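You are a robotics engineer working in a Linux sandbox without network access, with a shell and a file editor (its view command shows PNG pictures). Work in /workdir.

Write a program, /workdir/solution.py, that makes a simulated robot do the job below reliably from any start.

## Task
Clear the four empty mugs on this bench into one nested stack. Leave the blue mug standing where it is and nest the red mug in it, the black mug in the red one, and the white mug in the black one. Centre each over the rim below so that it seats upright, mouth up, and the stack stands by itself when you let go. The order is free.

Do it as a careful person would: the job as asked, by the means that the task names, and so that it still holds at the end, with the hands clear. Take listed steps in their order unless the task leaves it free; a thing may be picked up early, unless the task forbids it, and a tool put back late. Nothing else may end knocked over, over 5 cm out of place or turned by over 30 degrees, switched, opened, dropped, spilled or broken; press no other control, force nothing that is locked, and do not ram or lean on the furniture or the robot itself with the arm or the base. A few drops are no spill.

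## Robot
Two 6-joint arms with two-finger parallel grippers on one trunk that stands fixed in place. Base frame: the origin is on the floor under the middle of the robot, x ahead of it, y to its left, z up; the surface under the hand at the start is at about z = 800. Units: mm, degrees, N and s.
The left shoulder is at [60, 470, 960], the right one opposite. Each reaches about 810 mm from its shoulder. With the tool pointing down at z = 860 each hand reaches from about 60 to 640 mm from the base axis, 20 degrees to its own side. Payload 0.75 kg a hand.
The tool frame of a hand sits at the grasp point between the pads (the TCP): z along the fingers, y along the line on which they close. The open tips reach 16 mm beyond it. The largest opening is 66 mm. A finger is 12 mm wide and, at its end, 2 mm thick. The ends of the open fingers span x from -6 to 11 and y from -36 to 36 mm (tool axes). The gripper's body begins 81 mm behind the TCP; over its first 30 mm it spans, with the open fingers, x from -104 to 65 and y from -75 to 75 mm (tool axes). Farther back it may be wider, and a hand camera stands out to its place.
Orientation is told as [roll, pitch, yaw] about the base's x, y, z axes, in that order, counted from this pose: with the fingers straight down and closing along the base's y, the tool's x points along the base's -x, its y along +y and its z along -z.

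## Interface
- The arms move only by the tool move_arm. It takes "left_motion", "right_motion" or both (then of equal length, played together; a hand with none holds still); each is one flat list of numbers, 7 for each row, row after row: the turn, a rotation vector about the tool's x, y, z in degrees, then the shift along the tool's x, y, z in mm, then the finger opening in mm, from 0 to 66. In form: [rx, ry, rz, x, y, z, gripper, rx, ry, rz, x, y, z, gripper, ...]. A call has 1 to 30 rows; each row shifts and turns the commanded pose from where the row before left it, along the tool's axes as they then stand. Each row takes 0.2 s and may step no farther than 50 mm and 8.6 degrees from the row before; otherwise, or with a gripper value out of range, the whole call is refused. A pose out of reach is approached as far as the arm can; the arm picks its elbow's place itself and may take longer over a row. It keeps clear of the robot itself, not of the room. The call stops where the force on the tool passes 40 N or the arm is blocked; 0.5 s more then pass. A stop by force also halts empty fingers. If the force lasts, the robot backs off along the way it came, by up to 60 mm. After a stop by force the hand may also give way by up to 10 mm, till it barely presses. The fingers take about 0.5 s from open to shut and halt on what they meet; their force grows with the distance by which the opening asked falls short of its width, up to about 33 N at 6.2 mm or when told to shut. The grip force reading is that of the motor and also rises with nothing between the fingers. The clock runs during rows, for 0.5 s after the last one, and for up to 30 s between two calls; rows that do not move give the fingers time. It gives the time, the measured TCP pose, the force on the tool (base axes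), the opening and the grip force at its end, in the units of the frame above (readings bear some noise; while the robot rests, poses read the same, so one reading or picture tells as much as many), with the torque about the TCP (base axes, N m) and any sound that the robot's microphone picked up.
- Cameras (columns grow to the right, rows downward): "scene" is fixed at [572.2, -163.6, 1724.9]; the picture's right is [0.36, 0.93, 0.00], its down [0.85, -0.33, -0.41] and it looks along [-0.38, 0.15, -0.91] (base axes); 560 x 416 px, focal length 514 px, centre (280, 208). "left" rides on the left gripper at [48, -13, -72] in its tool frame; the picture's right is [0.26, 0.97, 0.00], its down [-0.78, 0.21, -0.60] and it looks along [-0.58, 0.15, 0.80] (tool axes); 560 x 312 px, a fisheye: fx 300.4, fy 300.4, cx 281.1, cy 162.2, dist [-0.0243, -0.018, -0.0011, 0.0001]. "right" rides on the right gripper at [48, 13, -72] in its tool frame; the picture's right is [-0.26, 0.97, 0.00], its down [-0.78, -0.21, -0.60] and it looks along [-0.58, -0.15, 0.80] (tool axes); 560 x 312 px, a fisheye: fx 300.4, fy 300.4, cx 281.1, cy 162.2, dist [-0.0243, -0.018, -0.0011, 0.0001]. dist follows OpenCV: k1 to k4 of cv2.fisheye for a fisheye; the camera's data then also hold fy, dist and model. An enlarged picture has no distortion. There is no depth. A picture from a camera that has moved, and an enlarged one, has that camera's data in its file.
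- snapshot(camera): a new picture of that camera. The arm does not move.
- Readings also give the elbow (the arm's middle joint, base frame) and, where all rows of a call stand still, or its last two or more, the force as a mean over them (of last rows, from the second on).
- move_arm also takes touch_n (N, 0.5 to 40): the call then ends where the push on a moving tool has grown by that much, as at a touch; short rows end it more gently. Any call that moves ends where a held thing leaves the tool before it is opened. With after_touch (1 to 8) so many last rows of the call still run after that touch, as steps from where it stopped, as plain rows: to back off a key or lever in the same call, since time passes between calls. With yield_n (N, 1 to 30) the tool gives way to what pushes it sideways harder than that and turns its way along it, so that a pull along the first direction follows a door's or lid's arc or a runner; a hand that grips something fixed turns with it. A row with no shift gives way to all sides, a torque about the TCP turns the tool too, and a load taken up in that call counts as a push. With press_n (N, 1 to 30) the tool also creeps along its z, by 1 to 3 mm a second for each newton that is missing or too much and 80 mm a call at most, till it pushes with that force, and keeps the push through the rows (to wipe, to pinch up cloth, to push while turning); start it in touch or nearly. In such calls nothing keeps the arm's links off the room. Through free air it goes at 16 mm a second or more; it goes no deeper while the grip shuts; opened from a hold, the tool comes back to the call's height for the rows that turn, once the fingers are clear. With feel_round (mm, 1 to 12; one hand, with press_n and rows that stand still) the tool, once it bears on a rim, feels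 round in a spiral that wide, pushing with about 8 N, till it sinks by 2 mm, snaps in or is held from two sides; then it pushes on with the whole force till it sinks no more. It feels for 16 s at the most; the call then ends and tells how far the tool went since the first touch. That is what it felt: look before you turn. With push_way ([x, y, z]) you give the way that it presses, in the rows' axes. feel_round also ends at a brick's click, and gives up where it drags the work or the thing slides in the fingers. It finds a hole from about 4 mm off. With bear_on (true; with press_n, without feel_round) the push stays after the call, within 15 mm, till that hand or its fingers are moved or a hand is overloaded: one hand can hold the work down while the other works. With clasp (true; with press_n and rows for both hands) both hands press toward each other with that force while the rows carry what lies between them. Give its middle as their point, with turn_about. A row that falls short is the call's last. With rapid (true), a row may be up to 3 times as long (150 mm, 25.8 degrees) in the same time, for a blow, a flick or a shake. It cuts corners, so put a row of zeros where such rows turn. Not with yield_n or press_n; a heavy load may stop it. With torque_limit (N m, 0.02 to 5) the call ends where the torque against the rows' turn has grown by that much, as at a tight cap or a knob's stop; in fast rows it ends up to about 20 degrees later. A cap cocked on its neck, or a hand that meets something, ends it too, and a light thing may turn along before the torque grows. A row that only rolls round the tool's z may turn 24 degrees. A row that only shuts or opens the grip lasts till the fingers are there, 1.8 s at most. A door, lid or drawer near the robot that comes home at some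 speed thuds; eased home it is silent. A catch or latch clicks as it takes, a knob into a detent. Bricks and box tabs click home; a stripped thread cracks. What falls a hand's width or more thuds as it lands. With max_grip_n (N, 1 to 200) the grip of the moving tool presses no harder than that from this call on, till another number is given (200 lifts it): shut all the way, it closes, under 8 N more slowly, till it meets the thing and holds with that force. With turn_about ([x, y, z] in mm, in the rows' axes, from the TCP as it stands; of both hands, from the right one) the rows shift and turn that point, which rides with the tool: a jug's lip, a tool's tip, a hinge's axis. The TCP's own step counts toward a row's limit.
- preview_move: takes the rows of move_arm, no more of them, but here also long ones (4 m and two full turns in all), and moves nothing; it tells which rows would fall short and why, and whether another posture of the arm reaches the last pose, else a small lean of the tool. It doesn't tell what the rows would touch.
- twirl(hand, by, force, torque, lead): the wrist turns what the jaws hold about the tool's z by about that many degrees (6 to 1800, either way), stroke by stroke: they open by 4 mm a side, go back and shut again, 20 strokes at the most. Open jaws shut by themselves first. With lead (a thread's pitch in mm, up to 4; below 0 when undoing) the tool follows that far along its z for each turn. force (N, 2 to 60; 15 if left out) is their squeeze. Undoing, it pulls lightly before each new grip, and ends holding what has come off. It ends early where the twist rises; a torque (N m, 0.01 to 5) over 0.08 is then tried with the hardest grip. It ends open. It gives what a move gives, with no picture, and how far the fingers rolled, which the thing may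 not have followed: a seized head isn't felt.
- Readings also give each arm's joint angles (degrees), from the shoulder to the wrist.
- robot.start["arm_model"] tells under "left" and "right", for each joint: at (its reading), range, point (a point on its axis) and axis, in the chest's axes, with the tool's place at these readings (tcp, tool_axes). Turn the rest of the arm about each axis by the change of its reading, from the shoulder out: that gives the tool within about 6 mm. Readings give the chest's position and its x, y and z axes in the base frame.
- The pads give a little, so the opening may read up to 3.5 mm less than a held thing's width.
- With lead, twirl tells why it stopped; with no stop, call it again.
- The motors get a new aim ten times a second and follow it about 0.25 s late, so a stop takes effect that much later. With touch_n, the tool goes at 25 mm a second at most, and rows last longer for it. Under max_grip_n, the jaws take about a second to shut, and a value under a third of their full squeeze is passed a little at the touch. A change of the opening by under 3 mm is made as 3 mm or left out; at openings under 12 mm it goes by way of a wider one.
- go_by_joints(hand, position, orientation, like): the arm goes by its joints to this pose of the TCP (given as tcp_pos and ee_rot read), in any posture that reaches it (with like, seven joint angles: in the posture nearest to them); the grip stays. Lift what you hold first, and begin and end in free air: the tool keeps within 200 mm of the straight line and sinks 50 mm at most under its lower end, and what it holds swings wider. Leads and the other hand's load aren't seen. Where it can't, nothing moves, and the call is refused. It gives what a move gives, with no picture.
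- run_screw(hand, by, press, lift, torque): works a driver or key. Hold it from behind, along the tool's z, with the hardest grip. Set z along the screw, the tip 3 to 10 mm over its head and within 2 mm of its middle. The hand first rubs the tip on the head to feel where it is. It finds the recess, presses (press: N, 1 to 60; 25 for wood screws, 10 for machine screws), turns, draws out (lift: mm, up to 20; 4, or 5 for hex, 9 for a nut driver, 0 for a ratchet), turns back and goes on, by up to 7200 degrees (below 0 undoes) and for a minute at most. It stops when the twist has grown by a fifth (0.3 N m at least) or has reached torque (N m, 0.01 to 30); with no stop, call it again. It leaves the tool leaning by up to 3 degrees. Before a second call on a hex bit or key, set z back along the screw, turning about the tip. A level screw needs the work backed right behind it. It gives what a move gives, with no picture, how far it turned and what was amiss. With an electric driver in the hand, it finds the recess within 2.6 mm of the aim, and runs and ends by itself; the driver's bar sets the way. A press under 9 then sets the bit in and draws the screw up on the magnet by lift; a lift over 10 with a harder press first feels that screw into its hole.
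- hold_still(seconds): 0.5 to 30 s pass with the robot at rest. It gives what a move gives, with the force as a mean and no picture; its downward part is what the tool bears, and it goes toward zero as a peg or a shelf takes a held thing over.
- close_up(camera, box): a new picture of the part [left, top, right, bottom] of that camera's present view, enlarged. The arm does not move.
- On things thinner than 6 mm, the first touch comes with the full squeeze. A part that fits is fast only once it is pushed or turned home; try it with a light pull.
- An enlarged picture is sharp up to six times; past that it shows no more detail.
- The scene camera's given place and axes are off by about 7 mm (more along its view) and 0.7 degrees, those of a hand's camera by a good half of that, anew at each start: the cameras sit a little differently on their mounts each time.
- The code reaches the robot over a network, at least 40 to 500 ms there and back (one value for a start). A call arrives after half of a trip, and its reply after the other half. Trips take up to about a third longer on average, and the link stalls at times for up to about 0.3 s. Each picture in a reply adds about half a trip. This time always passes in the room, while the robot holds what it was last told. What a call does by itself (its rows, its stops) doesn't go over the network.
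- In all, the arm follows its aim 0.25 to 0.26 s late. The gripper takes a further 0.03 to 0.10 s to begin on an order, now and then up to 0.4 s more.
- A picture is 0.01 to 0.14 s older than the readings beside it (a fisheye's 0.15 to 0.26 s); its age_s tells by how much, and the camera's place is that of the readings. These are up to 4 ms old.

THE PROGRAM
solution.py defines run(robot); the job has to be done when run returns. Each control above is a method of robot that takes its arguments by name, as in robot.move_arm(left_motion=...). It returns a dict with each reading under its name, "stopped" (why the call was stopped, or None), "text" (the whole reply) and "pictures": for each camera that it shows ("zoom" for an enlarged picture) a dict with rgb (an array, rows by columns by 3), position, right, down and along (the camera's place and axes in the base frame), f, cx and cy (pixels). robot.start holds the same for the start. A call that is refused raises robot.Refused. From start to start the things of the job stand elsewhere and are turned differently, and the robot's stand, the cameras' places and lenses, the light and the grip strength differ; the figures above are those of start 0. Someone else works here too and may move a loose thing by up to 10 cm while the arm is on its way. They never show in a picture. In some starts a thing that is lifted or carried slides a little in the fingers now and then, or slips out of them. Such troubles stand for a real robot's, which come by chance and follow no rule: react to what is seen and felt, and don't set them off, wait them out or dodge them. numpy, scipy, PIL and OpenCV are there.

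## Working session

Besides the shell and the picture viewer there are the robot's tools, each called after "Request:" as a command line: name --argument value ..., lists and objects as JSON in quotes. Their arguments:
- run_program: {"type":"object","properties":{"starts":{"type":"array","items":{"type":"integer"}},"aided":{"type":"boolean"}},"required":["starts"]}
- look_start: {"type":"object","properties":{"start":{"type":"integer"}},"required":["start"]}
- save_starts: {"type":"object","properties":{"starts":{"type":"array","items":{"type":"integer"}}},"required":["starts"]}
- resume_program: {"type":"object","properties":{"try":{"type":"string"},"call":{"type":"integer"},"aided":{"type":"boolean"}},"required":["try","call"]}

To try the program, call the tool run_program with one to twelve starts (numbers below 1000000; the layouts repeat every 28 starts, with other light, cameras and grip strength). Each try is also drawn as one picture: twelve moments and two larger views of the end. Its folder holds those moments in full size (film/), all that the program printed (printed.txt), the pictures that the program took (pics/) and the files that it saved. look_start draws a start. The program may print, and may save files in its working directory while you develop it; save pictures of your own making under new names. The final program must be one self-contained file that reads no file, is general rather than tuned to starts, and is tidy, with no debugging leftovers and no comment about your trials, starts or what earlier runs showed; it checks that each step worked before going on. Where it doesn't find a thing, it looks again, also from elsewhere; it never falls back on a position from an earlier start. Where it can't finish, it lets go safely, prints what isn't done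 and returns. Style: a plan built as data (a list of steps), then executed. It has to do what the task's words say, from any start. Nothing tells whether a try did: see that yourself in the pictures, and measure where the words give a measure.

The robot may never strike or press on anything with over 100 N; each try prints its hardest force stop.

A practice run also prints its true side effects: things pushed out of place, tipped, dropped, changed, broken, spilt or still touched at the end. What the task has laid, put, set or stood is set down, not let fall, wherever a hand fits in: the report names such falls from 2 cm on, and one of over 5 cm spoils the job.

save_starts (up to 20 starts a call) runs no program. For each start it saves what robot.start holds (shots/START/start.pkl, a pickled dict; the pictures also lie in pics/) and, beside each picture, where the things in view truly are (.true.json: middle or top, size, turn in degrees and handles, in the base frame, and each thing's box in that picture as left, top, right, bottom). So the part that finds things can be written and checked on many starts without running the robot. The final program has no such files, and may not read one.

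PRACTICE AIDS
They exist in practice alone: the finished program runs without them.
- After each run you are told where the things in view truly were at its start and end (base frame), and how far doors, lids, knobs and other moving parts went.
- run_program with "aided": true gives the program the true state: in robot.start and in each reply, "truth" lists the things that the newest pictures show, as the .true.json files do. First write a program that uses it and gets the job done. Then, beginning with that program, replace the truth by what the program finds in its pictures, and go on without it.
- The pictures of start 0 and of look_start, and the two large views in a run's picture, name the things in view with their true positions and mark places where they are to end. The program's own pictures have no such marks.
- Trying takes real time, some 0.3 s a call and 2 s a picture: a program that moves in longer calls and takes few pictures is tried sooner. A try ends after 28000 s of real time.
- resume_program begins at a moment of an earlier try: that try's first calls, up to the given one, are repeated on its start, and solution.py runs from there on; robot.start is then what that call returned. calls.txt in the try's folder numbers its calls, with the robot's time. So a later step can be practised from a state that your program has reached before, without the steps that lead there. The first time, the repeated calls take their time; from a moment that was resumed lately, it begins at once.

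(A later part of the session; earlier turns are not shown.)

View /workdir/dev/ends_045.png

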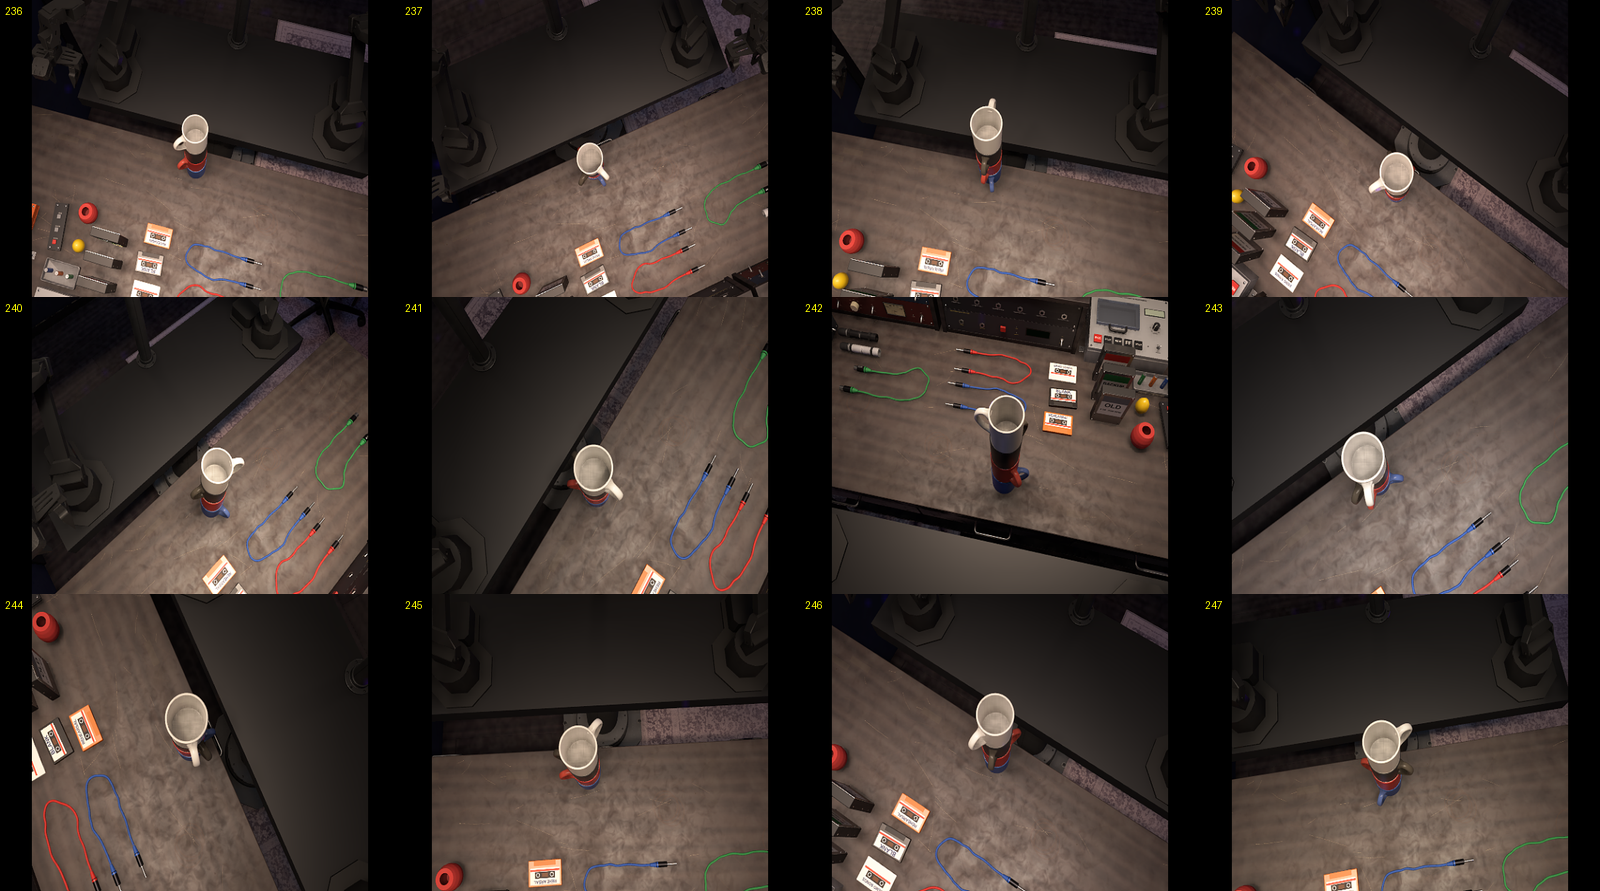

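Request:
run_program --starts '[248,249,250,251,252,253,254,255]'

```text
start 248: the program ran to its end; ended at 286 s after 181 calls; force stops 0; side effects: none; picture: runs/046_start248/film.png
truly, at the start (base frame, mm): mug middle [332.0, 285.0, 847.0], turned 103.0 degrees; mug middle [338.0, -50.0, 847.0], turned 0.0 degrees; mug middle [420.0, 71.0, 847.0], turned 9.0 degrees; mug middle [390.0, -188.0, 847.0], turned 120.0 degrees; blue second plug middle [552.0, 158.0, 807.0], turned 0.0 degrees; microphone lead middle [589.0, 381.0, 805.0]; blue first plug middle [627.0, 168.0, 807.0], turned 0.0 degrees; rehearsal cassette middle [557.0, -200.0, 805.0], turned -89.0 degrees; blue patch lead middle [590.0, 13.0, 804.0]; session bench purple drawer middle [406.0, -30.0, 678.0], slid to 0.0 (shut 0.0, open 340.0)
truly, at the end (base frame, mm): mug middle [302.0, -49.0, 939.0], turned 177.0 degrees; mug middle [338.0, -50.0, 847.0], turned 0.0 degrees; mug middle [336.0, -42.0, 1030.0], turned 28.0 degrees; mug middle [328.0, -34.0, 1122.0], turned 62.0 degrees; red foam windscreen middle [552.0, -475.0, 835.0]
truly, parts that move: session bench purple drawer slides from 0 (shut) to 340 (open) mm: 0 at the start, 0 to 0 on the way, 0 at the end; session bench black drawer slides from 0 (shut) to 340 (open) mm: 0 at the start, 0 to 0 on the way, 0 at the end; lead tester power switch turns from 0 (shut) to 50 (open) degrees: -0 at the start, -0 to -0 on the way, -0 at the end; cassette record key slides from 0 (shut) to 3 (open) mm: -0 at the start, -0 to -0 on the way, -0 at the end; cassette play key slides from 0 (shut) to 3 (open) mm: -0 at the start, -0 to -0 on the way, -0 at the end; cassette rewind key slides from 0 (shut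) to 3 (open) mm: -0 at the start, -0 to -0 on the way, -0 at the end
The four mugs stand in one stack.

start 249: the program ran to its end; ended at 283 s after 160 calls; force stops 0; side effects: none; picture: runs/046_start249/film.png
truly, at the start (base frame, mm): mug middle [339.0, 228.0, 847.0], turned -147.0 degrees; mug middle [344.0, -48.0, 847.0], turned -107.0 degrees; mug middle [472.0, -39.0, 847.0], turned -117.0 degrees; mug middle [424.0, -278.0, 847.0], turned 125.0 degrees; blue second plug middle [552.0, 158.0, 807.0], turned 0.0 degrees; rehearsal cassette middle [557.0, -200.0, 805.0], turned -89.0 degrees; session bench purple drawer middle [406.0, -30.0, 678.0], slid to 0.0 (shut 0.0, open 340.0); blue patch lead middle [590.0, 13.0, 804.0]
truly, at the end (base frame, mm): mug middle [351.0, -49.0, 938.0], turned -82.0 degrees; mug middle [344.0, -48.0, 847.0], turned -107.0 degrees; mug middle [339.0, -49.0, 1030.0], turned -122.0 degrees; mug middle [331.0, -40.0, 1122.0], turned -167.0 degrees; red foam windscreen middle [552.0, -475.0, 835.0]
truly, parts that move: session bench purple drawer slides from 0 (shut) to 340 (open) mm: 0 at the start, 0 to 0 on the way, 0 at the end; session bench black drawer slides from 0 (shut) to 340 (open) mm: 0 at the start, 0 to 0 on the way, 0 at the end; preamp power switch turns from 0 (shut) to 50 (open) degrees: -0 at the start, -0 to -0 on the way, -0 at the end; television remote mute button slides from 0 (shut) to 3 (open) mm: -0 at the start, -0 to -0 on the way, -0 at the end; lead tester test button slides from 0 (shut) to 3 (open) mm: -0 at the start, -0 to -0 on the way, -0 at the end; lead tester power switch turns from 0 (shut) to 50 (open) degrees: -0 at the start, -0 to -0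 on the way, -0 at the end; session bench grey drawer slides from 0 (shut) to 340 (open) mm: 0 at the start, 0 to 0 on the way, 0 at the end; television remote source button slides from 0 (shut) to 3 (open) mm: -0 at the start, -0 to -0 on the way, -0 at the end
The four mugs stand in one stack.

start 250: the program ran to its end; ended at 317 s after 165 calls; force stops 0; side effects: none; picture: runs/046_start250/film.png
truly, at the start (base frame, mm): mug middle [288.0, 60.0, 847.0], turned -1.0 degrees; mug middle [285.0, -85.0, 847.0], turned 97.0 degrees; mug middle [476.0, -24.0, 847.0], turned 97.0 degrees; mug middle [364.0, -365.0, 847.0], turned 163.0 degrees; rehearsal cassette middle [557.0, -250.0, 805.0], turned -89.0 degrees; old drive middle [607.0, -410.0, 873.0], turned -90.0 degrees; blue second plug middle [552.0, 108.0, 807.0], turned 0.0 degrees; blank cassette middle [647.0, -260.0, 805.0], turned -86.0 degrees; blue patch lead middle [590.0, -37.0, 804.0]; backup drive middle [677.0, -410.0, 873.0], turned -90.0 degrees; session bench purple drawer middle [406.0, -80.0, 678.0], slid to 0.0 (shut 0.0, open 340.0); red foam windscreen middle [552.0, -525.0, 835.0]; blue first plug middle [627.0, 118.0, 807.0], turned 0.0 degrees
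truly, at the end (base frame, mm): mug middle [305.0, -101.0, 939.0], turned 6.0 degrees; mug middle [285.0, -85.0, 847.0], turned 97.0 degrees; mug middle [288.0, -84.0, 1030.0], turned 83.0 degrees; mug middle [272.0, -90.0, 1122.0], turned 144.0 degrees; red foam windscreen middle [552.0, -525.0, 835.0]
truly, parts that move: session bench purple drawer slides from 0 (shut) to 340 (open) mm: 0 at the start, 0 to 0 on the way, 0 at the end; lead tester test button slides from 0 (shut) to 3 (open) mm: -0 at the start, -0 to -0 on the way, -0 at the end; lead tester power switch turns from 0 (shut) to 50 (open) degrees: -0 at the start, -0 to -0 on the way, -0 at the end; television remote mute button slides from 0 (shut) to 3 (open) mm: -0 at the start, -0 to -0 on the way, -0 at the end; television remote source button slides from 0 (shut) to 3 (open) mm: -0 at the start, -0 to -0 on the way, -0 at the end; session bench grey drawer slides from 0 (shut) to 340 (open) mm: 0 at the start, 0 to 0 on the way, 0 at the end; television remote power button slides from 0 (shut) to 3 (open) mm: -0 at the start, -0 to -0 on the way, -0 at the end
The four mugs stand in one stack.

start 251: the program ran to its end; ended at 362 s after 220 calls; force stops 0; side effects: none; picture: runs/046_start251/film.png
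truly, at the start (base frame, mm): mug middle [327.0, 281.0, 847.0], turned -28.0 degrees; mug middle [340.0, 63.0, 847.0], turned 27.0 degrees; mug middle [467.0, -3.0, 847.0], turned 92.0 degrees; mug middle [380.0, -195.0, 847.0], turned -4.0 degrees; blue second plug middle [552.0, 208.0, 807.0], turned 0.0 degrees; rehearsal cassette middle [557.0, -150.0, 805.0], turned -89.0 degrees; blue patch lead middle [590.0, 63.0, 804.0]; session bench purple drawer middle [406.0, 20.0, 678.0], slid to 0.0 (shut 0.0, open 340.0); blue first plug middle [627.0, 218.0, 807.0], turned 0.0 degrees
truly, at the end (base frame, mm): mug middle [323.0, 37.0, 939.0], turned -93.0 degrees; mug middle [340.0, 63.0, 847.0], turned 27.0 degrees; mug middle [333.0, 70.0, 1030.0], turned 59.0 degrees; mug middle [341.0, 48.0, 1121.0], turned -27.0 degrees; red foam windscreen middle [552.0, -425.0, 835.0]
truly, parts that move: session bench purple drawer slides from 0 (shut) to 340 (open) mm: 0 at the start, 0 to 0 on the way, 0 at the end; television remote mute button slides from 0 (shut) to 3 (open) mm: -0 at the start, -0 to -0 on the way, -0 at the end; session bench black drawer slides from 0 (shut) to 340 (open) mm: 0 at the start, 0 to 0 on the way, 0 at the end; green microphone end plug release tab turns from 0 (shut) to 9 (open) degrees: -0 at the start, -0 to -0 on the way, -0 at the end; lead tester power switch turns from 0 (shut) to 50 (open) degrees: -0 at the start, -0 to -0 on the way, -0 at the end; session bench grey drawer slides from 0 (shut) to 340 (open) mm: 0 at the start, 0 to 0 on the way, 0 at the end
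The four mugs stand in one stack.

start 252: the program ran to its end; ended at 290 s after 179 calls; force stops 0; side effects: none; picture: runs/046_start252/film.png
truly, at the start (base frame, mm): mug middle [371.0, 93.0, 847.0], turned 118.0 degrees; mug middle [321.0, -98.0, 847.0], turned -125.0 degrees; mug middle [473.0, -83.0, 847.0], turned 122.0 degrees; mug middle [302.0, -249.0, 847.0], turned 161.0 degrees; rehearsal cassette middle [557.0, -250.0, 805.0], turned -89.0 degrees; old drive middle [607.0, -410.0, 873.0], turned -90.0 degrees; blue second plug middle [552.0, 108.0, 807.0], turned 0.0 degrees; blue patch lead middle [590.0, -37.0, 804.0]; blank cassette middle [647.0, -260.0, 805.0], turned -86.0 degrees; red foam windscreen middle [552.0, -525.0, 835.0]; backup drive middle [677.0, -410.0, 873.0], turned -90.0 degrees; session bench purple drawer middle [406.0, -80.0, 678.0], slid to 0.0 (shut 0.0, open 340.0); blue first plug middle [627.0, 118.0, 807.0], turned 0.0 degrees
truly, at the end (base frame, mm): mug middle [312.0, -87.0, 938.0], turned -171.0 degrees; mug middle [321.0, -98.0, 847.0], turned -125.0 degrees; mug middle [315.0, -74.0, 1030.0], turned 127.0 degrees; mug middle [323.0, -71.0, 1122.0], turned 96.0 degrees; red foam windscreen middle [552.0, -525.0, 835.0]; old drive middle [607.0, -410.0, 873.0], turned -90.0 degrees
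truly, parts that move: session bench purple drawer slides from 0 (shut) to 340 (open) mm: 0 at the start, 0 to 0 on the way, 0 at the end; lead tester test button slides from 0 (shut) to 3 (open) mm: -0 at the start, -0 to -0 on the way, -0 at the end; session bench black drawer slides from 0 (shut) to 340 (open) mm: 0 at the start, 0 to 0 on the way, 0 at the end; lead tester power switch turns from 0 (shut) to 50 (open) degrees: -0 at the start, -0 to -0 on the way, -0 at the end
The four mugs stand in one stack.

start 253: the program ran to its end; ended at 311 s after 169 calls; force stops 0; side effects: none; picture: runs/046_start253/film.png
truly, at the start (base frame, mm): mug middle [375.0, 177.0, 847.0], turned -125.0 degrees; mug middle [352.0, -11.0, 847.0], turned -79.0 degrees; mug middle [506.0, 57.0, 847.0], turned -89.0 degrees; mug middle [374.0, -148.0, 847.0], turned 10.0 degrees; blue second plug middle [602.0, 208.0, 807.0], turned 0.0 degrees; rehearsal cassette middle [607.0, -150.0, 805.0], turned -89.0 degrees; blue patch lead middle [640.0, 63.0, 804.0]
truly, at the end (base frame, mm): mug middle [359.0, -8.0, 939.0], turned -58.0 degrees; mug middle [353.0, -11.0, 847.0], turned -79.0 degrees; mug middle [347.0, -10.0, 1030.0], turned -97.0 degrees; mug middle [366.0, -1.0, 1120.0], turned -23.0 degrees
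truly, parts that move: session bench purple drawer slides from 0 (shut) to 340 (open) mm: 0 at the start, 0 to 0 on the way, 0 at the end; session bench black drawer slides from 0 (shut) to 340 (open) mm: 0 at the start, 0 to 0 on the way, 0 at the end; lead tester test button slides from 0 (shut) to 3 (open) mm: -0 at the start, -0 to -0 on the way, -0 at the end
The four mugs stand in one stack.

start 254: the program ran to its end; ended at 416 s after 225 calls; force stops 0; side effects: none; picture: runs/046_start254/film.png
truly, at the start (base frame, mm): mug middle [359.0, 204.0, 847.0], turned -30.0 degrees; mug middle [379.0, 30.0, 847.0], turned 17.0 degrees; mug middle [523.0, 24.0, 847.0], turned 92.0 degrees; mug middle [453.0, -200.0, 847.0], turned 26.0 degrees; blue second plug middle [602.0, 208.0, 807.0], turned 0.0 degrees; rehearsal cassette middle [607.0, -150.0, 805.0], turned -89.0 degrees
truly, at the end (base frame, mm): mug middle [364.0, 7.0, 939.0], turned -84.0 degrees; mug middle [379.0, 30.0, 847.0], turned 17.0 degrees; mug middle [357.0, 43.0, 1030.0], turned 103.0 degrees; mug middle [370.0, 43.0, 1121.0], turned 57.0 degrees
truly, parts that move: session bench purple drawer slides from 0 (shut) to 340 (open) mm: 0 at the start, 0 to 0 on the way, 0 at the end; session bench black drawer slides from 0 (shut) to 340 (open) mm: 0 at the start, 0 to 0 on the way, 0 at the end; lead tester power switch turns from 0 (shut) to 50 (open) degrees: -0 at the start, -0 to -0 on the way, -0 at the end; lead tester test button slides from 0 (shut) to 3 (open) mm: -0 at the start, -0 to -0 on the way, -0 at the end; session bench grey drawer slides from 0 (shut) to 340 (open) mm: 0 at the start, 0 to 0 on the way, 0 at the end; television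 remote mute button slides from 0 (shut) to 3 (open) mm: -0 at the start, -0 to -0 on the way, -0 at the end
Setback: the white mug has to stand elsewhere first.
The four mugs stand in one stack.

start 255: the program ran to its end; ended at 406 s after 212 calls; force stops 0; side effects: none; picture: runs/046_start255/film.png
truly, at the start (base frame, mm): mug middle [333.0, 103.0, 847.0], turned -163.0 degrees; mug middle [312.0, -75.0, 847.0], turned -177.0 degrees; mug middle [491.0, -49.0, 847.0], turned -77.0 degrees; mug middle [301.0, -258.0, 847.0], turned -23.0 degrees; blue second plug middle [552.0, 158.0, 807.0], turned 0.0 degrees; rehearsal cassette middle [557.0, -200.0, 805.0], turned -89.0 degrees; blue patch lead middle [590.0, 13.0, 804.0]; old drive middle [607.0, -360.0, 873.0], turned -90.0 degrees; session bench purple drawer middle [406.0, -30.0, 678.0], slid to 0.0 (shut 0.0, open 340.0)
truly, at the end (base frame, mm): mug middle [328.0, -92.0, 939.0], turned -96.0 degrees; mug middle [312.0, -75.0, 847.0], turned -177.0 degrees; mug middle [327.0, -93.0, 1030.0], turned -101.0 degrees; mug middle [334.0, -58.0, 1122.0], turned 79.0 degrees; red foam windscreen middle [552.0, -475.0, 835.0]
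truly, parts that move: session bench purple drawer slides from 0 (shut) to 340 (open) mm: 0 at the start, 0 to 0 on the way, 0 at the end; lead tester test button slides from 0 (shut) to 3 (open) mm: -0 at the start, -0 to -0 on the way, -0 at the end; lead tester power switch turns from 0 (shut) to 50 (open) degrees: -0 at the start, -0 to -0 on the way, -0 at the end; session bench grey drawer slides from 0 (shut) to 340 (open) mm: 0 at the start, 0 to 0 on the way, 0 at the end
Setback: the right arm was stopped (stopped in row 1 (right hand): the held thing left the tool; the commanded pose is now the measured one).
The four mugs stand in one stack.
```

```bash
cd /workdir && sed -n 1,520p solution.py
```

```text
"""Nest the red, the black and the white mug on the blue one.

One hand pinches a mug's rim and carries it over the stack.  The camera of the other hand
measures both rims and steers the mug until it is centred, upright and seated.
Lengths are in mm, angles in degrees, places in the base frame.
"""
import itertools
import math
from dataclasses import dataclass, replace

import cv2
import numpy as np
from scipy.ndimage import gaussian_filter1d, map_coordinates, maximum_filter
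from scipy.spatial.transform import Rotation

ORDER = ("blue", "red", "black", "white")       # the finished stack, from the bench up
# Weights on the logarithms of a pixel's red, green and blue that make each glaze stand out.
TINTS = {"blue": (-2, 0, 2), "red": (2, -2, 0), "black": (0, 0, 0), "white": (0, 0, 1)}

BENCH = 800.0
MUG_HEIGHT = 95.0
MUG_RADIUS = 40.0
LIP = 2.25                                      # half the wall: radius of the rounded lip
WALL_RADIUS = MUG_RADIUS - LIP
FOOT_RADIUS = 34.5
GLAZE_RADIUS = 38.3                             # where the cream lining meets the colour
OVALITY, LONG_WAY = 0.0062, -55.0               # the mouth is longer this way from the handle
# The outer wall and the handle's middle line: distance from the mug's axis, depth below the rim.
FLANK = np.linspace([39.6, 9.0], [38.3, 78.0], 24)
HANDLE_ARCH = np.array([[47, 13], [50, 12.5], [53, 13], [56, 14], [59, 15.5], [62, 18],
                        [65, 21], [68, 25], [70, 30]], float)
HANDLE_LOOP = np.array([[40, 15], *HANDLE_ARCH, [73, 40], [72, 51], [66, 63], [56, 71], [40, 75]])
# How a mug can come to rest: its tilt, the height of its middle, its handle's turn from underneath.
RESTS = ((0.0, 47.5, 0.0), (43.0, 60.0, 0.0), (90.0, 39.0, 65.0), (90.0, 39.0, -65.0))
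FALLEN = 20.0                                   # a mug tilted by more than this is not standing
SEAT_DEPTH = 4.5                                # of a nested foot below the rim that holds it
PITCH = MUG_HEIGHT - SEAT_DEPTH
LEVELS = BENCH + MUG_HEIGHT + PITCH * np.arange(len(ORDER))     # of the rims in the stack

UP = np.array([0.0, 0.0, 1.0])


class Setback(Exception):
    """A step did not work out; the job goes on from a fresh look at the bench."""


# ---------------------------------------------------------------- geometry

def unit(v):
    return v / np.linalg.norm(v, axis=-1, keepdims=True)


def level(azimuth):
    """Horizontal unit vector(s) at an azimuth."""
    a = np.radians(azimuth)
    return np.stack([np.cos(a), np.sin(a), np.zeros_like(a)], axis=-1)


def azimuth_of(v):
    return math.degrees(math.atan2(v[1], v[0]))


def wrap(angle):
    return (angle + 180.0) % 360.0 - 180.0


def spin(axis, angle):
    """Rotation matrix (or matrices) about the x, y or z axis, numbered 0, 1, 2."""
    a = np.radians(angle)
    i, j = (axis + 1) % 3, (axis + 2) % 3
    m = np.zeros(np.shape(a) + (3, 3))
    m[..., axis, axis] = 1.0
    m[..., i, i] = m[..., j, j] = np.cos(a)
    m[..., j, i] = np.sin(a)
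    m[..., i, j] = -np.sin(a)
    return m


def angle_between(a, b):
    return math.degrees(math.atan2(np.linalg.norm(np.cross(a, b)), a @ b))


def turn_onto(a, b):
    """The smallest rotation (or rotations) that takes direction a to direction b."""
    normal = np.cross(a, b)
    sine = np.linalg.norm(normal, axis=-1, keepdims=True)
    turn = normal / (sine + 1e-12) * np.arctan2(sine, np.sum(a * b, axis=-1, keepdims=True))
    return Rotation.from_rotvec(turn.reshape(-1, 3)).as_matrix().reshape(*turn.shape, 3)


def spaced(things, apart, key=lambda place: place):
    """The things in their order, without those that lie too near an earlier one."""
    chosen = []
    for thing in things:
        if all(np.linalg.norm(key(thing) - key(other)) > apart for other in chosen):
            chosen.append(thing)
    return chosen


def spokes(axis, count):
    """Unit vectors evenly spread round an axis."""
    first = unit(np.cross(axis, np.eye(3)[np.argmin(np.abs(axis))]))
    a = np.linspace(0.0, 2 * math.pi, count, endpoint=False)[:, None]
    return np.cos(a) * first + np.sin(a) * np.cross(axis, first)


# ---------------------------------------------------------------- seeing

class View:
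    """A picture together with the camera that took it, which lies `off` its given place."""

    def __init__(self, picture, off=0.0):
        self.data, self.off = picture, off
        self.rgb = np.asarray(picture["rgb"], np.float32)
        self.pale = self.rgb.min(axis=2)        # high on cream and white, low on every colour
        self.eye = np.array(picture["position"], float) + off
        axes = [picture[name] for name in ("right", "down", "along")]
        self.axes = Rotation.from_matrix(axes).as_matrix()

    def project(self, points):
        d = self.data
        local = (np.asarray(points) - self.eye) @ self.axes.T
        if d.get("dist") is None:
            flat = local[..., :2] / np.maximum(local[..., 2:], 1e-6)
        else:
            out = np.maximum(np.linalg.norm(local[..., :2], axis=-1, keepdims=True), 1e-9)
            t = np.arctan2(out, local[..., 2:])
            t = t * (1 + sum(k * t ** (2 * i + 2) for i, k in enumerate(d["dist"])))
            flat = local[..., :2] * t / out
        return flat * [d["f"], d.get("fy", d["f"])] + [d["cx"] - 0.5, d["cy"] - 0.5]

    def scale(self, point):
        """Pixels per mm at a point."""
        return self.data["f"] / np.linalg.norm(point - self.eye)

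    def shows(self, pixels):
        height, width = self.pale.shape
        return np.all((pixels > 1) & (pixels < [width - 2, height - 2]), axis=-1)

    @staticmethod
    def sample(image, pixels):
        if image.ndim == 3:
            return np.stack([View.sample(image[..., c], pixels) for c in range(image.shape[2])],
                            axis=-1)
        return map_coordinates(image, [pixels[..., 1], pixels[..., 0]], order=1, mode="nearest")


@dataclass
class Rim:
    """The mouth of a mug: its middle, its axis, and the share of its outline that was seen."""
    centre: np.ndarray
    axis: np.ndarray
    seen: float = 0.0

    @property
    def foot(self):
        return self.centre - MUG_HEIGHT * self.axis


@dataclass
class Mug:
    """A mug's rim, and the azimuth that its handle has when the mug is stood upright."""
    rim: Rim
    handle: float

    @classmethod
    def resting(cls, place, azimuth, rest):
        """A mug with its middle over a place, tipped toward an azimuth in one of the RESTS."""
        tilt, height, roll = rest
        axis = spin(2, azimuth) @ spin(1, tilt) @ UP
        middle = np.array([*place[:2], BENCH + height])
        return cls(Rim(middle + MUG_HEIGHT / 2 * axis, axis), azimuth + roll)

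    @property
    def middle(self):
        return (self.rim.centre + self.rim.foot) / 2

    @property
    def tilt(self):
        return angle_between(self.rim.axis, UP)

    @property
    def storey(self):
        """0 on the bench, 1 in a mug on the bench, and so on."""
        return int(np.argmin(np.abs(LEVELS - self.rim.centre[2])))

    def on_handle(self, points):
        """Points in the handle's plane, given as distance from the axis and depth."""
        out = turn_onto(UP, self.rim.axis) @ level(self.handle)
        return self.rim.centre + np.asarray(points) @ [out, -self.rim.axis]

    def handle_balls(self):
        return np.array([[*point, 20.0] for point in self.on_handle([(57, 28), (57, 55)])])

    def balls(self):
        """Balls (x, y, z, radius) that cover it; the first two lie on its axis, the upper first."""
        ends = [[*(self.rim.centre + 28 * spoke - depth * self.rim.axis), 12.0]
                for depth in (8, 83) for spoke in spokes(self.rim.axis, 6)]
        body = [[*point, MUG_RADIUS] for point in self.on_handle([(0, 30), (0, 55)])]
        return np.vstack([body, ends, self.handle_balls()])

    def distance(self, other):
        """How far its two ends lie from those of another mug, taken together."""
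        return (np.linalg.norm(self.rim.centre - other.rim.centre)
                + np.linalg.norm(self.rim.foot - other.rim.foot))

    def pushed(self, pivot, angle, slide=0.0):
        turn = spin(2, angle)
        return Mug(Rim(pivot + turn @ (self.rim.centre - pivot) + slide, turn @ self.rim.axis),
                   self.handle + angle)


def sharp_edges(view, centre, axis, radial, white, handle=None):
    """Points on a mug's edges, the way in which the picture pales at each, and which are sharp.

    A coloured mug shows the border of its lining.  A white one has no such border, so the
    outlines of the rounded lip serve, the outer one behind and the inner one in front, and
    after these points come those on the outline of its body.
    """
    if handle is not None:
        long, short = level(handle + LONG_WAY + np.array([0, 90])) @ turn_onto(UP, axis).T
        radial = radial + OVALITY * radial @ (np.outer(long, long) - np.outer(short, short))
    ring = centre + (WALL_RADIUS * radial - LIP * axis if white else GLAZE_RADIUS * radial)
    sight = unit(view.eye - ring)
    rise, facing = sight @ axis, np.sum(sight * radial, axis=1)
    outward = unit(rise[:, None] * radial - facing[:, None] * axis)
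    if not white:
        return ring, -outward, np.full(len(ring), True)
    across = np.cross(axis, view.eye - centre)
    cosine = min(MUG_RADIUS / np.linalg.norm(across), 1.0)
    flanks = np.array([cosine * unit(np.cross(across, axis))
                       + sign * math.sqrt(1 - cosine ** 2) * unit(across) for sign in (1, -1)])
    body = centre + FLANK[:, :1] * flanks[:, None] - FLANK[:, 1:] * axis
    return (np.vstack([ring + LIP * outward, ring - LIP * outward, *body]),
            np.vstack([-outward, outward, -flanks.repeat(len(FLANK), axis=0)]),
            np.hstack([facing < 0.4 * rise, facing > -0.3 * rise, np.full(2 * len(FLANK), True)]))


def in_picture(view, points, paling):
    """Pixels of points on edges, and the ways in which the picture pales there."""
    pixels = view.project(points)
    return pixels, unit(view.project(points + 0.1 * paling) - pixels)


def fit_rim(view, guess, white, handle=None, reach=3.0, tilt_doubt=10.0, muted=None):
    """Pull a rim onto the edges in the picture that lie within `reach` of its outline.

    Those on the `muted` side count only at the end, so that a finger there can't lead it astray.
    """
    scale = view.scale(guess.centre)
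    blur = max(0.8, 0.2 * scale)
    doubt = np.array([40.0] * 3 + [math.radians(tilt_doubt)] * 2)
    swing = spokes(guess.axis, 4)[:2]
    start_radial = spokes(guess.axis, 144)
    state = np.zeros(5)

    def placed(s):
        turn = Rotation.from_rotvec(s[3:] @ swing)
        return guess.centre + s[:3], turn.apply(guess.axis), turn.apply(start_radial)

    def outline(s):
        return view.project(sharp_edges(view, *placed(s), white, handle)[0])

    for width in np.maximum(np.geomspace(reach, 0.45, 6) * scale, 1.0):
        points, paling, sharp = sharp_edges(view, *placed(state), white, handle)
        pixels, normals = in_picture(view, points, paling)
        steps = np.arange(-2 * width - 3, 2 * width + 3.01, 0.5)
        across = pixels[:, None] + steps[None, :, None] * normals[:, None]
        sideways = 0.4 * scale * normals[:, None, ::-1] * [1, -1]
        profile = sum(view.sample(view.pale, across + k * sideways) for k in (-1, 0, 1)) / 3
        slope = 2 * gaussian_filter1d(profile, 2 * blur, axis=1, order=1)
        flanks = slope[2 * len(start_radial):]
        np.abs(flanks, out=flanks)              # a shaded body may be darker than the bench
        before, here, after = slope[:, :-2], slope[:, 1:-1], slope[:, 2:]
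        peaks = np.where((here >= before) & (here > after), np.maximum(here, 0), 0)
        best = np.argmax(peaks * np.exp(-0.5 * (steps[1:-1] / width) ** 2), axis=1)
        at = np.arange(len(best)), best
        bend = np.minimum(before[at] - 2 * here[at] + after[at], -1e-6)
        offset = steps[1:-1][best] + 0.25 * (before[at] - after[at]) / bend
        strength = np.clip((peaks[at] * blur - 2.0) / 6.0, 0, 4) * (sharp & view.shows(pixels))
        if muted is not None and width > 0.7 * scale:
            strength *= (points - guess.centre) @ muted < 25

        deltas = np.diag([0.1] * 3 + [0.002] * 2)
        jacobian = np.stack([np.sum((outline(state + d) - pixels) * normals, axis=1) / d.sum()
                             for d in deltas], axis=1)
        jacobian[np.abs(jacobian * deltas.diagonal()).max(axis=1) > 0.3 * scale] = 0
        change = np.zeros(5)
        for limit in np.geomspace(2.0, 0.8, 6) * width:
            miss = offset - jacobian @ change
            weight = strength * np.maximum(1 - (miss / limit) ** 2, 0) ** 2
            weighted = jacobian.T * weight / (0.3 * scale) ** 2
            change = np.linalg.solve(weighted @ jacobian + np.diag(doubt ** -2),
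                                     weighted @ offset - state / doubt ** 2)
        state = state + change
        centre, axis, _ = placed(state)
        sight = unit(view.eye - centre)
        mirrored = 2 * (axis @ sight) * sight - axis    # a ring tilted this way looks much the same
        if mirrored @ guess.axis > axis @ guess.axis:
            state[3:] = swing @ Rotation.from_matrix(turn_onto(guess.axis, mirrored)).as_rotvec()
    on_line = (np.abs(offset - jacobian @ change) < max(0.3 * scale, 0.6)) & (strength > 0.3)
    rings = on_line[:len(start_radial) * (1 + white)].reshape(-1, len(start_radial))
    edge_on = axis @ sight < 0.15               # such a ring fits any straight edge
    return Rim(*placed(state)[:2], 0.0 if edge_on else float(rings.any(axis=0).mean()))


def rim_guesses(view, guess, white, spread, tilt):
    """The likeliest places of a rim within `spread` and `tilt` of a guess."""
    cell = 1.5
    shrink = 1 / max(cell * view.scale(guess.centre), 1.0)
    small = cv2.resize(np.sqrt(view.pale), None, fx=shrink, fy=shrink,
                       interpolation=cv2.INTER_AREA)
    small = cv2.GaussianBlur(small, (0, 0), 0.8)
    slope = np.stack(np.gradient(small)[::-1], axis=-1)
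    slope /= np.linalg.norm(slope, axis=-1, keepdims=True) + 0.5
    sight = guess.centre - view.eye
    sides = spokes(unit(sight), 4)[:2]
    to_pixels = (view.project(guess.centre + sides) - view.project(guess.centre)) * shrink
    span = int(spread * np.abs(to_pixels).max()) + 1
    pad = span + 1
    slope = np.pad(slope, ((2 * pad, 2 * pad), (2 * pad, 2 * pad), (0, 0)))
    swing = spokes(guess.axis, 4)[:2]
    tilts = np.radians(np.linspace(-tilt, tilt, 2 * math.ceil(tilt / 5) + 1))
    stretch = min(spread / np.linalg.norm(sight), 0.2)
    depths = np.linspace(-stretch, stretch, 2 * math.ceil(stretch / 0.05) + 1)

    shapes, scores = [], []
    for depth, a, b in itertools.product(depths, tilts, tilts):
        centre = guess.centre + depth * sight
        axis = unit(guess.axis + a * swing[0] + b * swing[1])
        points, paling, sharp = sharp_edges(view, centre, axis, spokes(axis, 40), white)
        pixels, normals = in_picture(view, points[sharp], paling[sharp])
        cells = np.round((pixels + 0.5) * shrink - 0.5).astype(int)
        cells = np.clip(cells, -pad, np.array(small.shape[::-1]) + pad - 1) + 2 * pad
        rises = np.array([slope[y - span:y + span + 1, x - span:x + span + 1] @ n
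                          for (x, y), n in zip(cells, normals)])
        shapes.append((centre, axis))
        scores.append([rises.sum(axis=0), np.square(rises).sum(axis=0)])
    guesses = []
    for score in np.swapaxes(scores, 0, 1):     # the second also finds a mouth that is in shade
        best = score.max(axis=0)
        rows, columns = np.nonzero(best == maximum_filter(best, 5))
        for k in np.argsort(-best[rows, columns])[:3]:
            centre, axis = shapes[np.argmax(score[:, rows[k], columns[k]])]
            shift = np.linalg.solve(to_pixels.T, [columns[k] - span, rows[k] - span]) @ sides
            guesses.append(Rim(centre + shift, axis))
    return guesses


def colour_of(view, rim):
    """The colour of the glaze round a rim, judged against the pale lining beside it."""
    rim = fit_rim(view, rim, white=False, tilt_doubt=1.0)
    radial = spokes(rim.axis, 72)
    facing = radial @ unit(view.eye - rim.centre)

    def ring(offset, where):
        pixels = view.project(rim.centre + (GLAZE_RADIUS + offset) * radial[where])
        return np.median(view.sample(view.rgb, pixels), axis=0) + 1.0

    flanks = np.abs(facing) < 0.3
    lining = ring(-1.4, flanks)
    red, green, blue = ring(1.0, facing > -0.1) / lining
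    if red > 1.7 * green:
        return "red"
    if blue > 1.4 * red:
        return "blue"
    if facing.max() > 0.6:
        wall = rim.centre + GLAZE_RADIUS * radial[facing > 0.6 * facing.max()] - 30 * rim.axis
        shade = np.median(view.sample(view.pale, view.project(wall))) / lining.min()
        return "white" if shade > 0.1 else "black"
    hollow = ring(-6.5, flanks).min()
    broad_lip = ring(-3.3, flanks).min() - hollow > 0.4 * (lining.min() - hollow)
    return "white" if broad_lip else "black"


def find_rim(view, guess, colour, handle, spread, tilt):
    """The best seen rim near a guess, or None."""
    if view is None:
        return None
    white = colour == "white"

    def best_of(rims):
        return max(rims, key=lambda rim: rim.seen * (
            np.linalg.norm(rim.centre - guess.centre) < 1.5 * spread + 10
            and angle_between(rim.axis, guess.axis) < tilt + 20))

    rim = best_of(fit_rim(view, start, white, handle)
                  for start in (guess, *rim_guesses(view, guess, white, spread, tilt)))
    least = 0.42 if angle_between(guess.axis, UP) > FALLEN else 0.5    # a fallen lip is in shade
    nothing = Rim(guess.centre, guess.axis, least)
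    rim = best_of([nothing, rim, *(fit_rim(view, rim, white, handle, muted=side)
                                   for side in spokes(rim.axis, 6))])
    return None if rim is nothing else rim


def handle_azimuth(view, rim, colour):
    """The direction in which the handle's arch shows both its edges and the mug's colour."""
    turns = np.arange(0.0, 360.0, 2.0)
    tipped = turn_onto(UP, rim.axis)
    out, aside = (level(turns + by)[:, None] @ tipped.T for by in (0, 90))
    arch = rim.centre + HANDLE_ARCH[:, :1] * out - HANDLE_ARCH[:, 1:] * rim.axis
    along = unit(np.gradient(arch, axis=1))
    across = unit(np.cross(along, view.eye - arch))
    sideways = np.sum(across * aside, axis=-1, keepdims=True)
    half_width = np.sqrt(4.5 ** 2 + (7.0 ** 2 - 4.5 ** 2) * sideways ** 2)
    shade = np.log(cv2.GaussianBlur(view.rgb, (0, 0), 0.8) + 15)

    def edge(sign):
        offsets = np.arange(-2.4, 2.5, 0.6)[:, None, None, None]
        strip = view.sample(shade, view.project(arch + sign * (half_width + offsets) * across))
        step = np.linalg.norm(strip[2:] - strip[:-2], axis=-1).max(axis=0)
        return (step / (step + 0.25)).mean(axis=1)

    tint = np.exp(view.sample(shade, view.project(arch)).mean(axis=1) @ TINTS[colour])
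    return float(turns[np.argmax(gaussian_filter1d(edge(1) * edge(-1) * tint, 1.0, mode="wrap"))])


def bench_grid(height, cell):
    """Points in rows and columns over the part of the bench where a mug may be."""
    xs, ys = np.meshgrid(np.arange(170, 700, cell), np.arange(-560, 560, cell), indexing="ij")
    return np.dstack([xs, ys, np.full_like(xs, height)])


def level_rims(view, heights):
    """Level pale rings at about these heights over the bench, the best seen first."""
    cell = 2.0
    around = np.stack(np.meshgrid(*[np.arange(-23, 24) * cell] * 2, indexing="ij"), axis=-1)
    radius = np.linalg.norm(around, axis=-1, keepdims=True) + 1e-6
    kernel = -around / radius * np.exp(-0.5 * ((radius - GLAZE_RADIUS - 1) / 1.2) ** 2)
    kernel /= np.linalg.norm(kernel, axis=-1).sum()
    found = []
    for height in heights:
        grid = bench_grid(height, cell)
        pixels = view.project(grid)
        plan = cv2.GaussianBlur(np.sqrt(view.sample(view.pale, pixels)), (0, 0), 0.6)
        slope = np.stack(np.gradient(plan), axis=-1) * view.shows(pixels)[..., None]
        slope /= np.linalg.norm(slope, axis=-1, keepdims=True) + 0.4
        score = sum(cv2.filter2D(slope[..., k], -1, kernel[..., k]) for k in (0, 1))
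        for i, j in zip(*np.nonzero((score == maximum_filter(score, 15)) & (score > 0.17))):
            found.append((score[i, j], grid[i, j]))
    fits = [fit_rim(view, Rim(place, UP), white=False, tilt_doubt=3.0)
            for _, place in sorted(found, key=lambda f: -f[0])[:8 * len(heights)]]
    fits = sorted((rim for rim in fits if rim.seen > 0.5), key=lambda rim: -rim.seen)
    return spaced(fits, 60.0, key=lambda rim: rim.centre * [1.7, 1.7, 1.0])


def edge_field(image, faint):
    """Edges as vectors of twice their angle, so that either side may be the paler one."""
    down, right = np.gradient(np.atleast_3d(cv2.GaussianBlur(image, (0, 0), 0.8)), axis=(0, 1))
    field = np.dstack([(right ** 2 - down ** 2).sum(axis=2), (2 * right * down).sum(axis=2)])
    return field / (np.linalg.norm(field, axis=2, keepdims=True) + faint)


def drawing(view, mug, shrink):
    """The edge field of a mug's outline and near end in a shrunken picture, and its corner."""
    rim, radial = mug.rim, spokes(mug.rim.axis, 24)
    mouth, sole = rim.centre + GLAZE_RADIUS * radial, rim.foot + FOOT_RADIUS * radial
    body = np.vstack([rim.centre - LIP * rim.axis + MUG_RADIUS * radial, mouth, sole,
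                      rim.foot + 5 * rim.axis + FLANK[-1, 0] * radial])
    end = mouth if rim.axis @ (view.eye - mug.middle) > 0 else sole
    parts = [(view.project(part) + 0.5) * shrink
             for part in (body, end, mug.on_handle(HANDLE_LOOP))]
    corner = np.vstack(parts).min(axis=0).astype(int) - 6
    size = np.vstack(parts).max(axis=0).astype(int) + 7 - corner
    body, end, handle = (np.int32(4 * (part - corner)) for part in parts)
    mask = np.zeros(4 * size[::-1], np.float32)
    cv2.fillConvexPoly(mask, cv2.convexHull(body), 1.0)
    cv2.polylines(mask, [handle], False, 1.0, round(36 * shrink * view.scale(mug.middle)))
    cv2.fillConvexPoly(mask, cv2.convexHull(end), 2.0)
    field = edge_field(cv2.resize(mask, size, interpolation=cv2.INTER_AREA), 0.1)
    return field / np.linalg.norm(field, axis=2).sum(), corner


def match_rest(view, place, spread, azimuths):
    """The resting mug near a place that fits the picture best; `seen` tells how well."""
    place = np.array([*place[:2], BENCH + MUG_RADIUS])
    shrink = min(0.6 / view.scale(place), 1.0)
    field = edge_field(cv2.resize(np.sqrt(view.rgb), None, fx=shrink, fy=shrink,
                                  interpolation=cv2.INTER_AREA), 0.04)
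    to_pixels = (view.project(place + np.eye(3)[:2]) - view.project(place)) * shrink
    span, pad = int(spread * np.abs(to_pixels).max()) + 1, 200
    field = np.pad(field, ((pad, pad), (pad, pad), (0, 0)))
    best = None
    for azimuth, rest in itertools.product(azimuths, RESTS):
        outline, corner = drawing(view, Mug.resting(place, azimuth, rest), shrink)
        (left, top), (height, width) = corner + pad - span, outline.shape[:2]
        window = field[top:top + height + 2 * span, left:left + width + 2 * span]
        _, fit, _, at = cv2.minMaxLoc(cv2.matchTemplate(window, outline, cv2.TM_CCORR))
        if best is None or fit > best.rim.seen:
            best = Mug.resting(place[:2] + np.linalg.solve(to_pixels.T, np.subtract(at, span)),
                              azimuth, rest)
            best.rim.seen = fit
    return best


def changed_places(view, earlier):
    """Places that cover the patches of the bench where a mug may have come or gone."""
    now, then = (np.sqrt(cv2.GaussianBlur(v.rgb, (0, 0), 1.0)) for v in (view, earlier))
    grid = bench_grid(BENCH + MUG_RADIUS, 5.0)
    pixels = view.project(grid)
    changed = view.sample(np.abs(now - then).max(axis=2), pixels) > 1.0
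    share = cv2.GaussianBlur(np.float32(changed), (0, 0), 5.0) * view.shows(pixels)
    return spaced(grid[share > 0.3][np.argsort(-share[share > 0.3])], 55.0)[:12]


def body_colour(view, mug):
    """The colour of a fallen mug, judged against the bench round it."""
    near_side = unit(np.cross(mug.rim.axis, np.cross(view.eye - mug.middle, mug.rim.axis)))
    body = mug.middle + MUG_RADIUS * near_side + 15 * spokes(near_side, 24)
    glaze, bench = (np.median(view.sample(view.rgb, view.project(points)), axis=0) + 1.0
                    for points in (body, mug.middle + 80 * spokes(UP, 48)))
    red, green, blue = glaze / bench
    if red > 1.7 * green:
        return "red"
    if blue > 1.6 * red:
        return "blue"
    return "white" if green > 1.1 else "black"


# ---------------------------------------------------------------- arms
```

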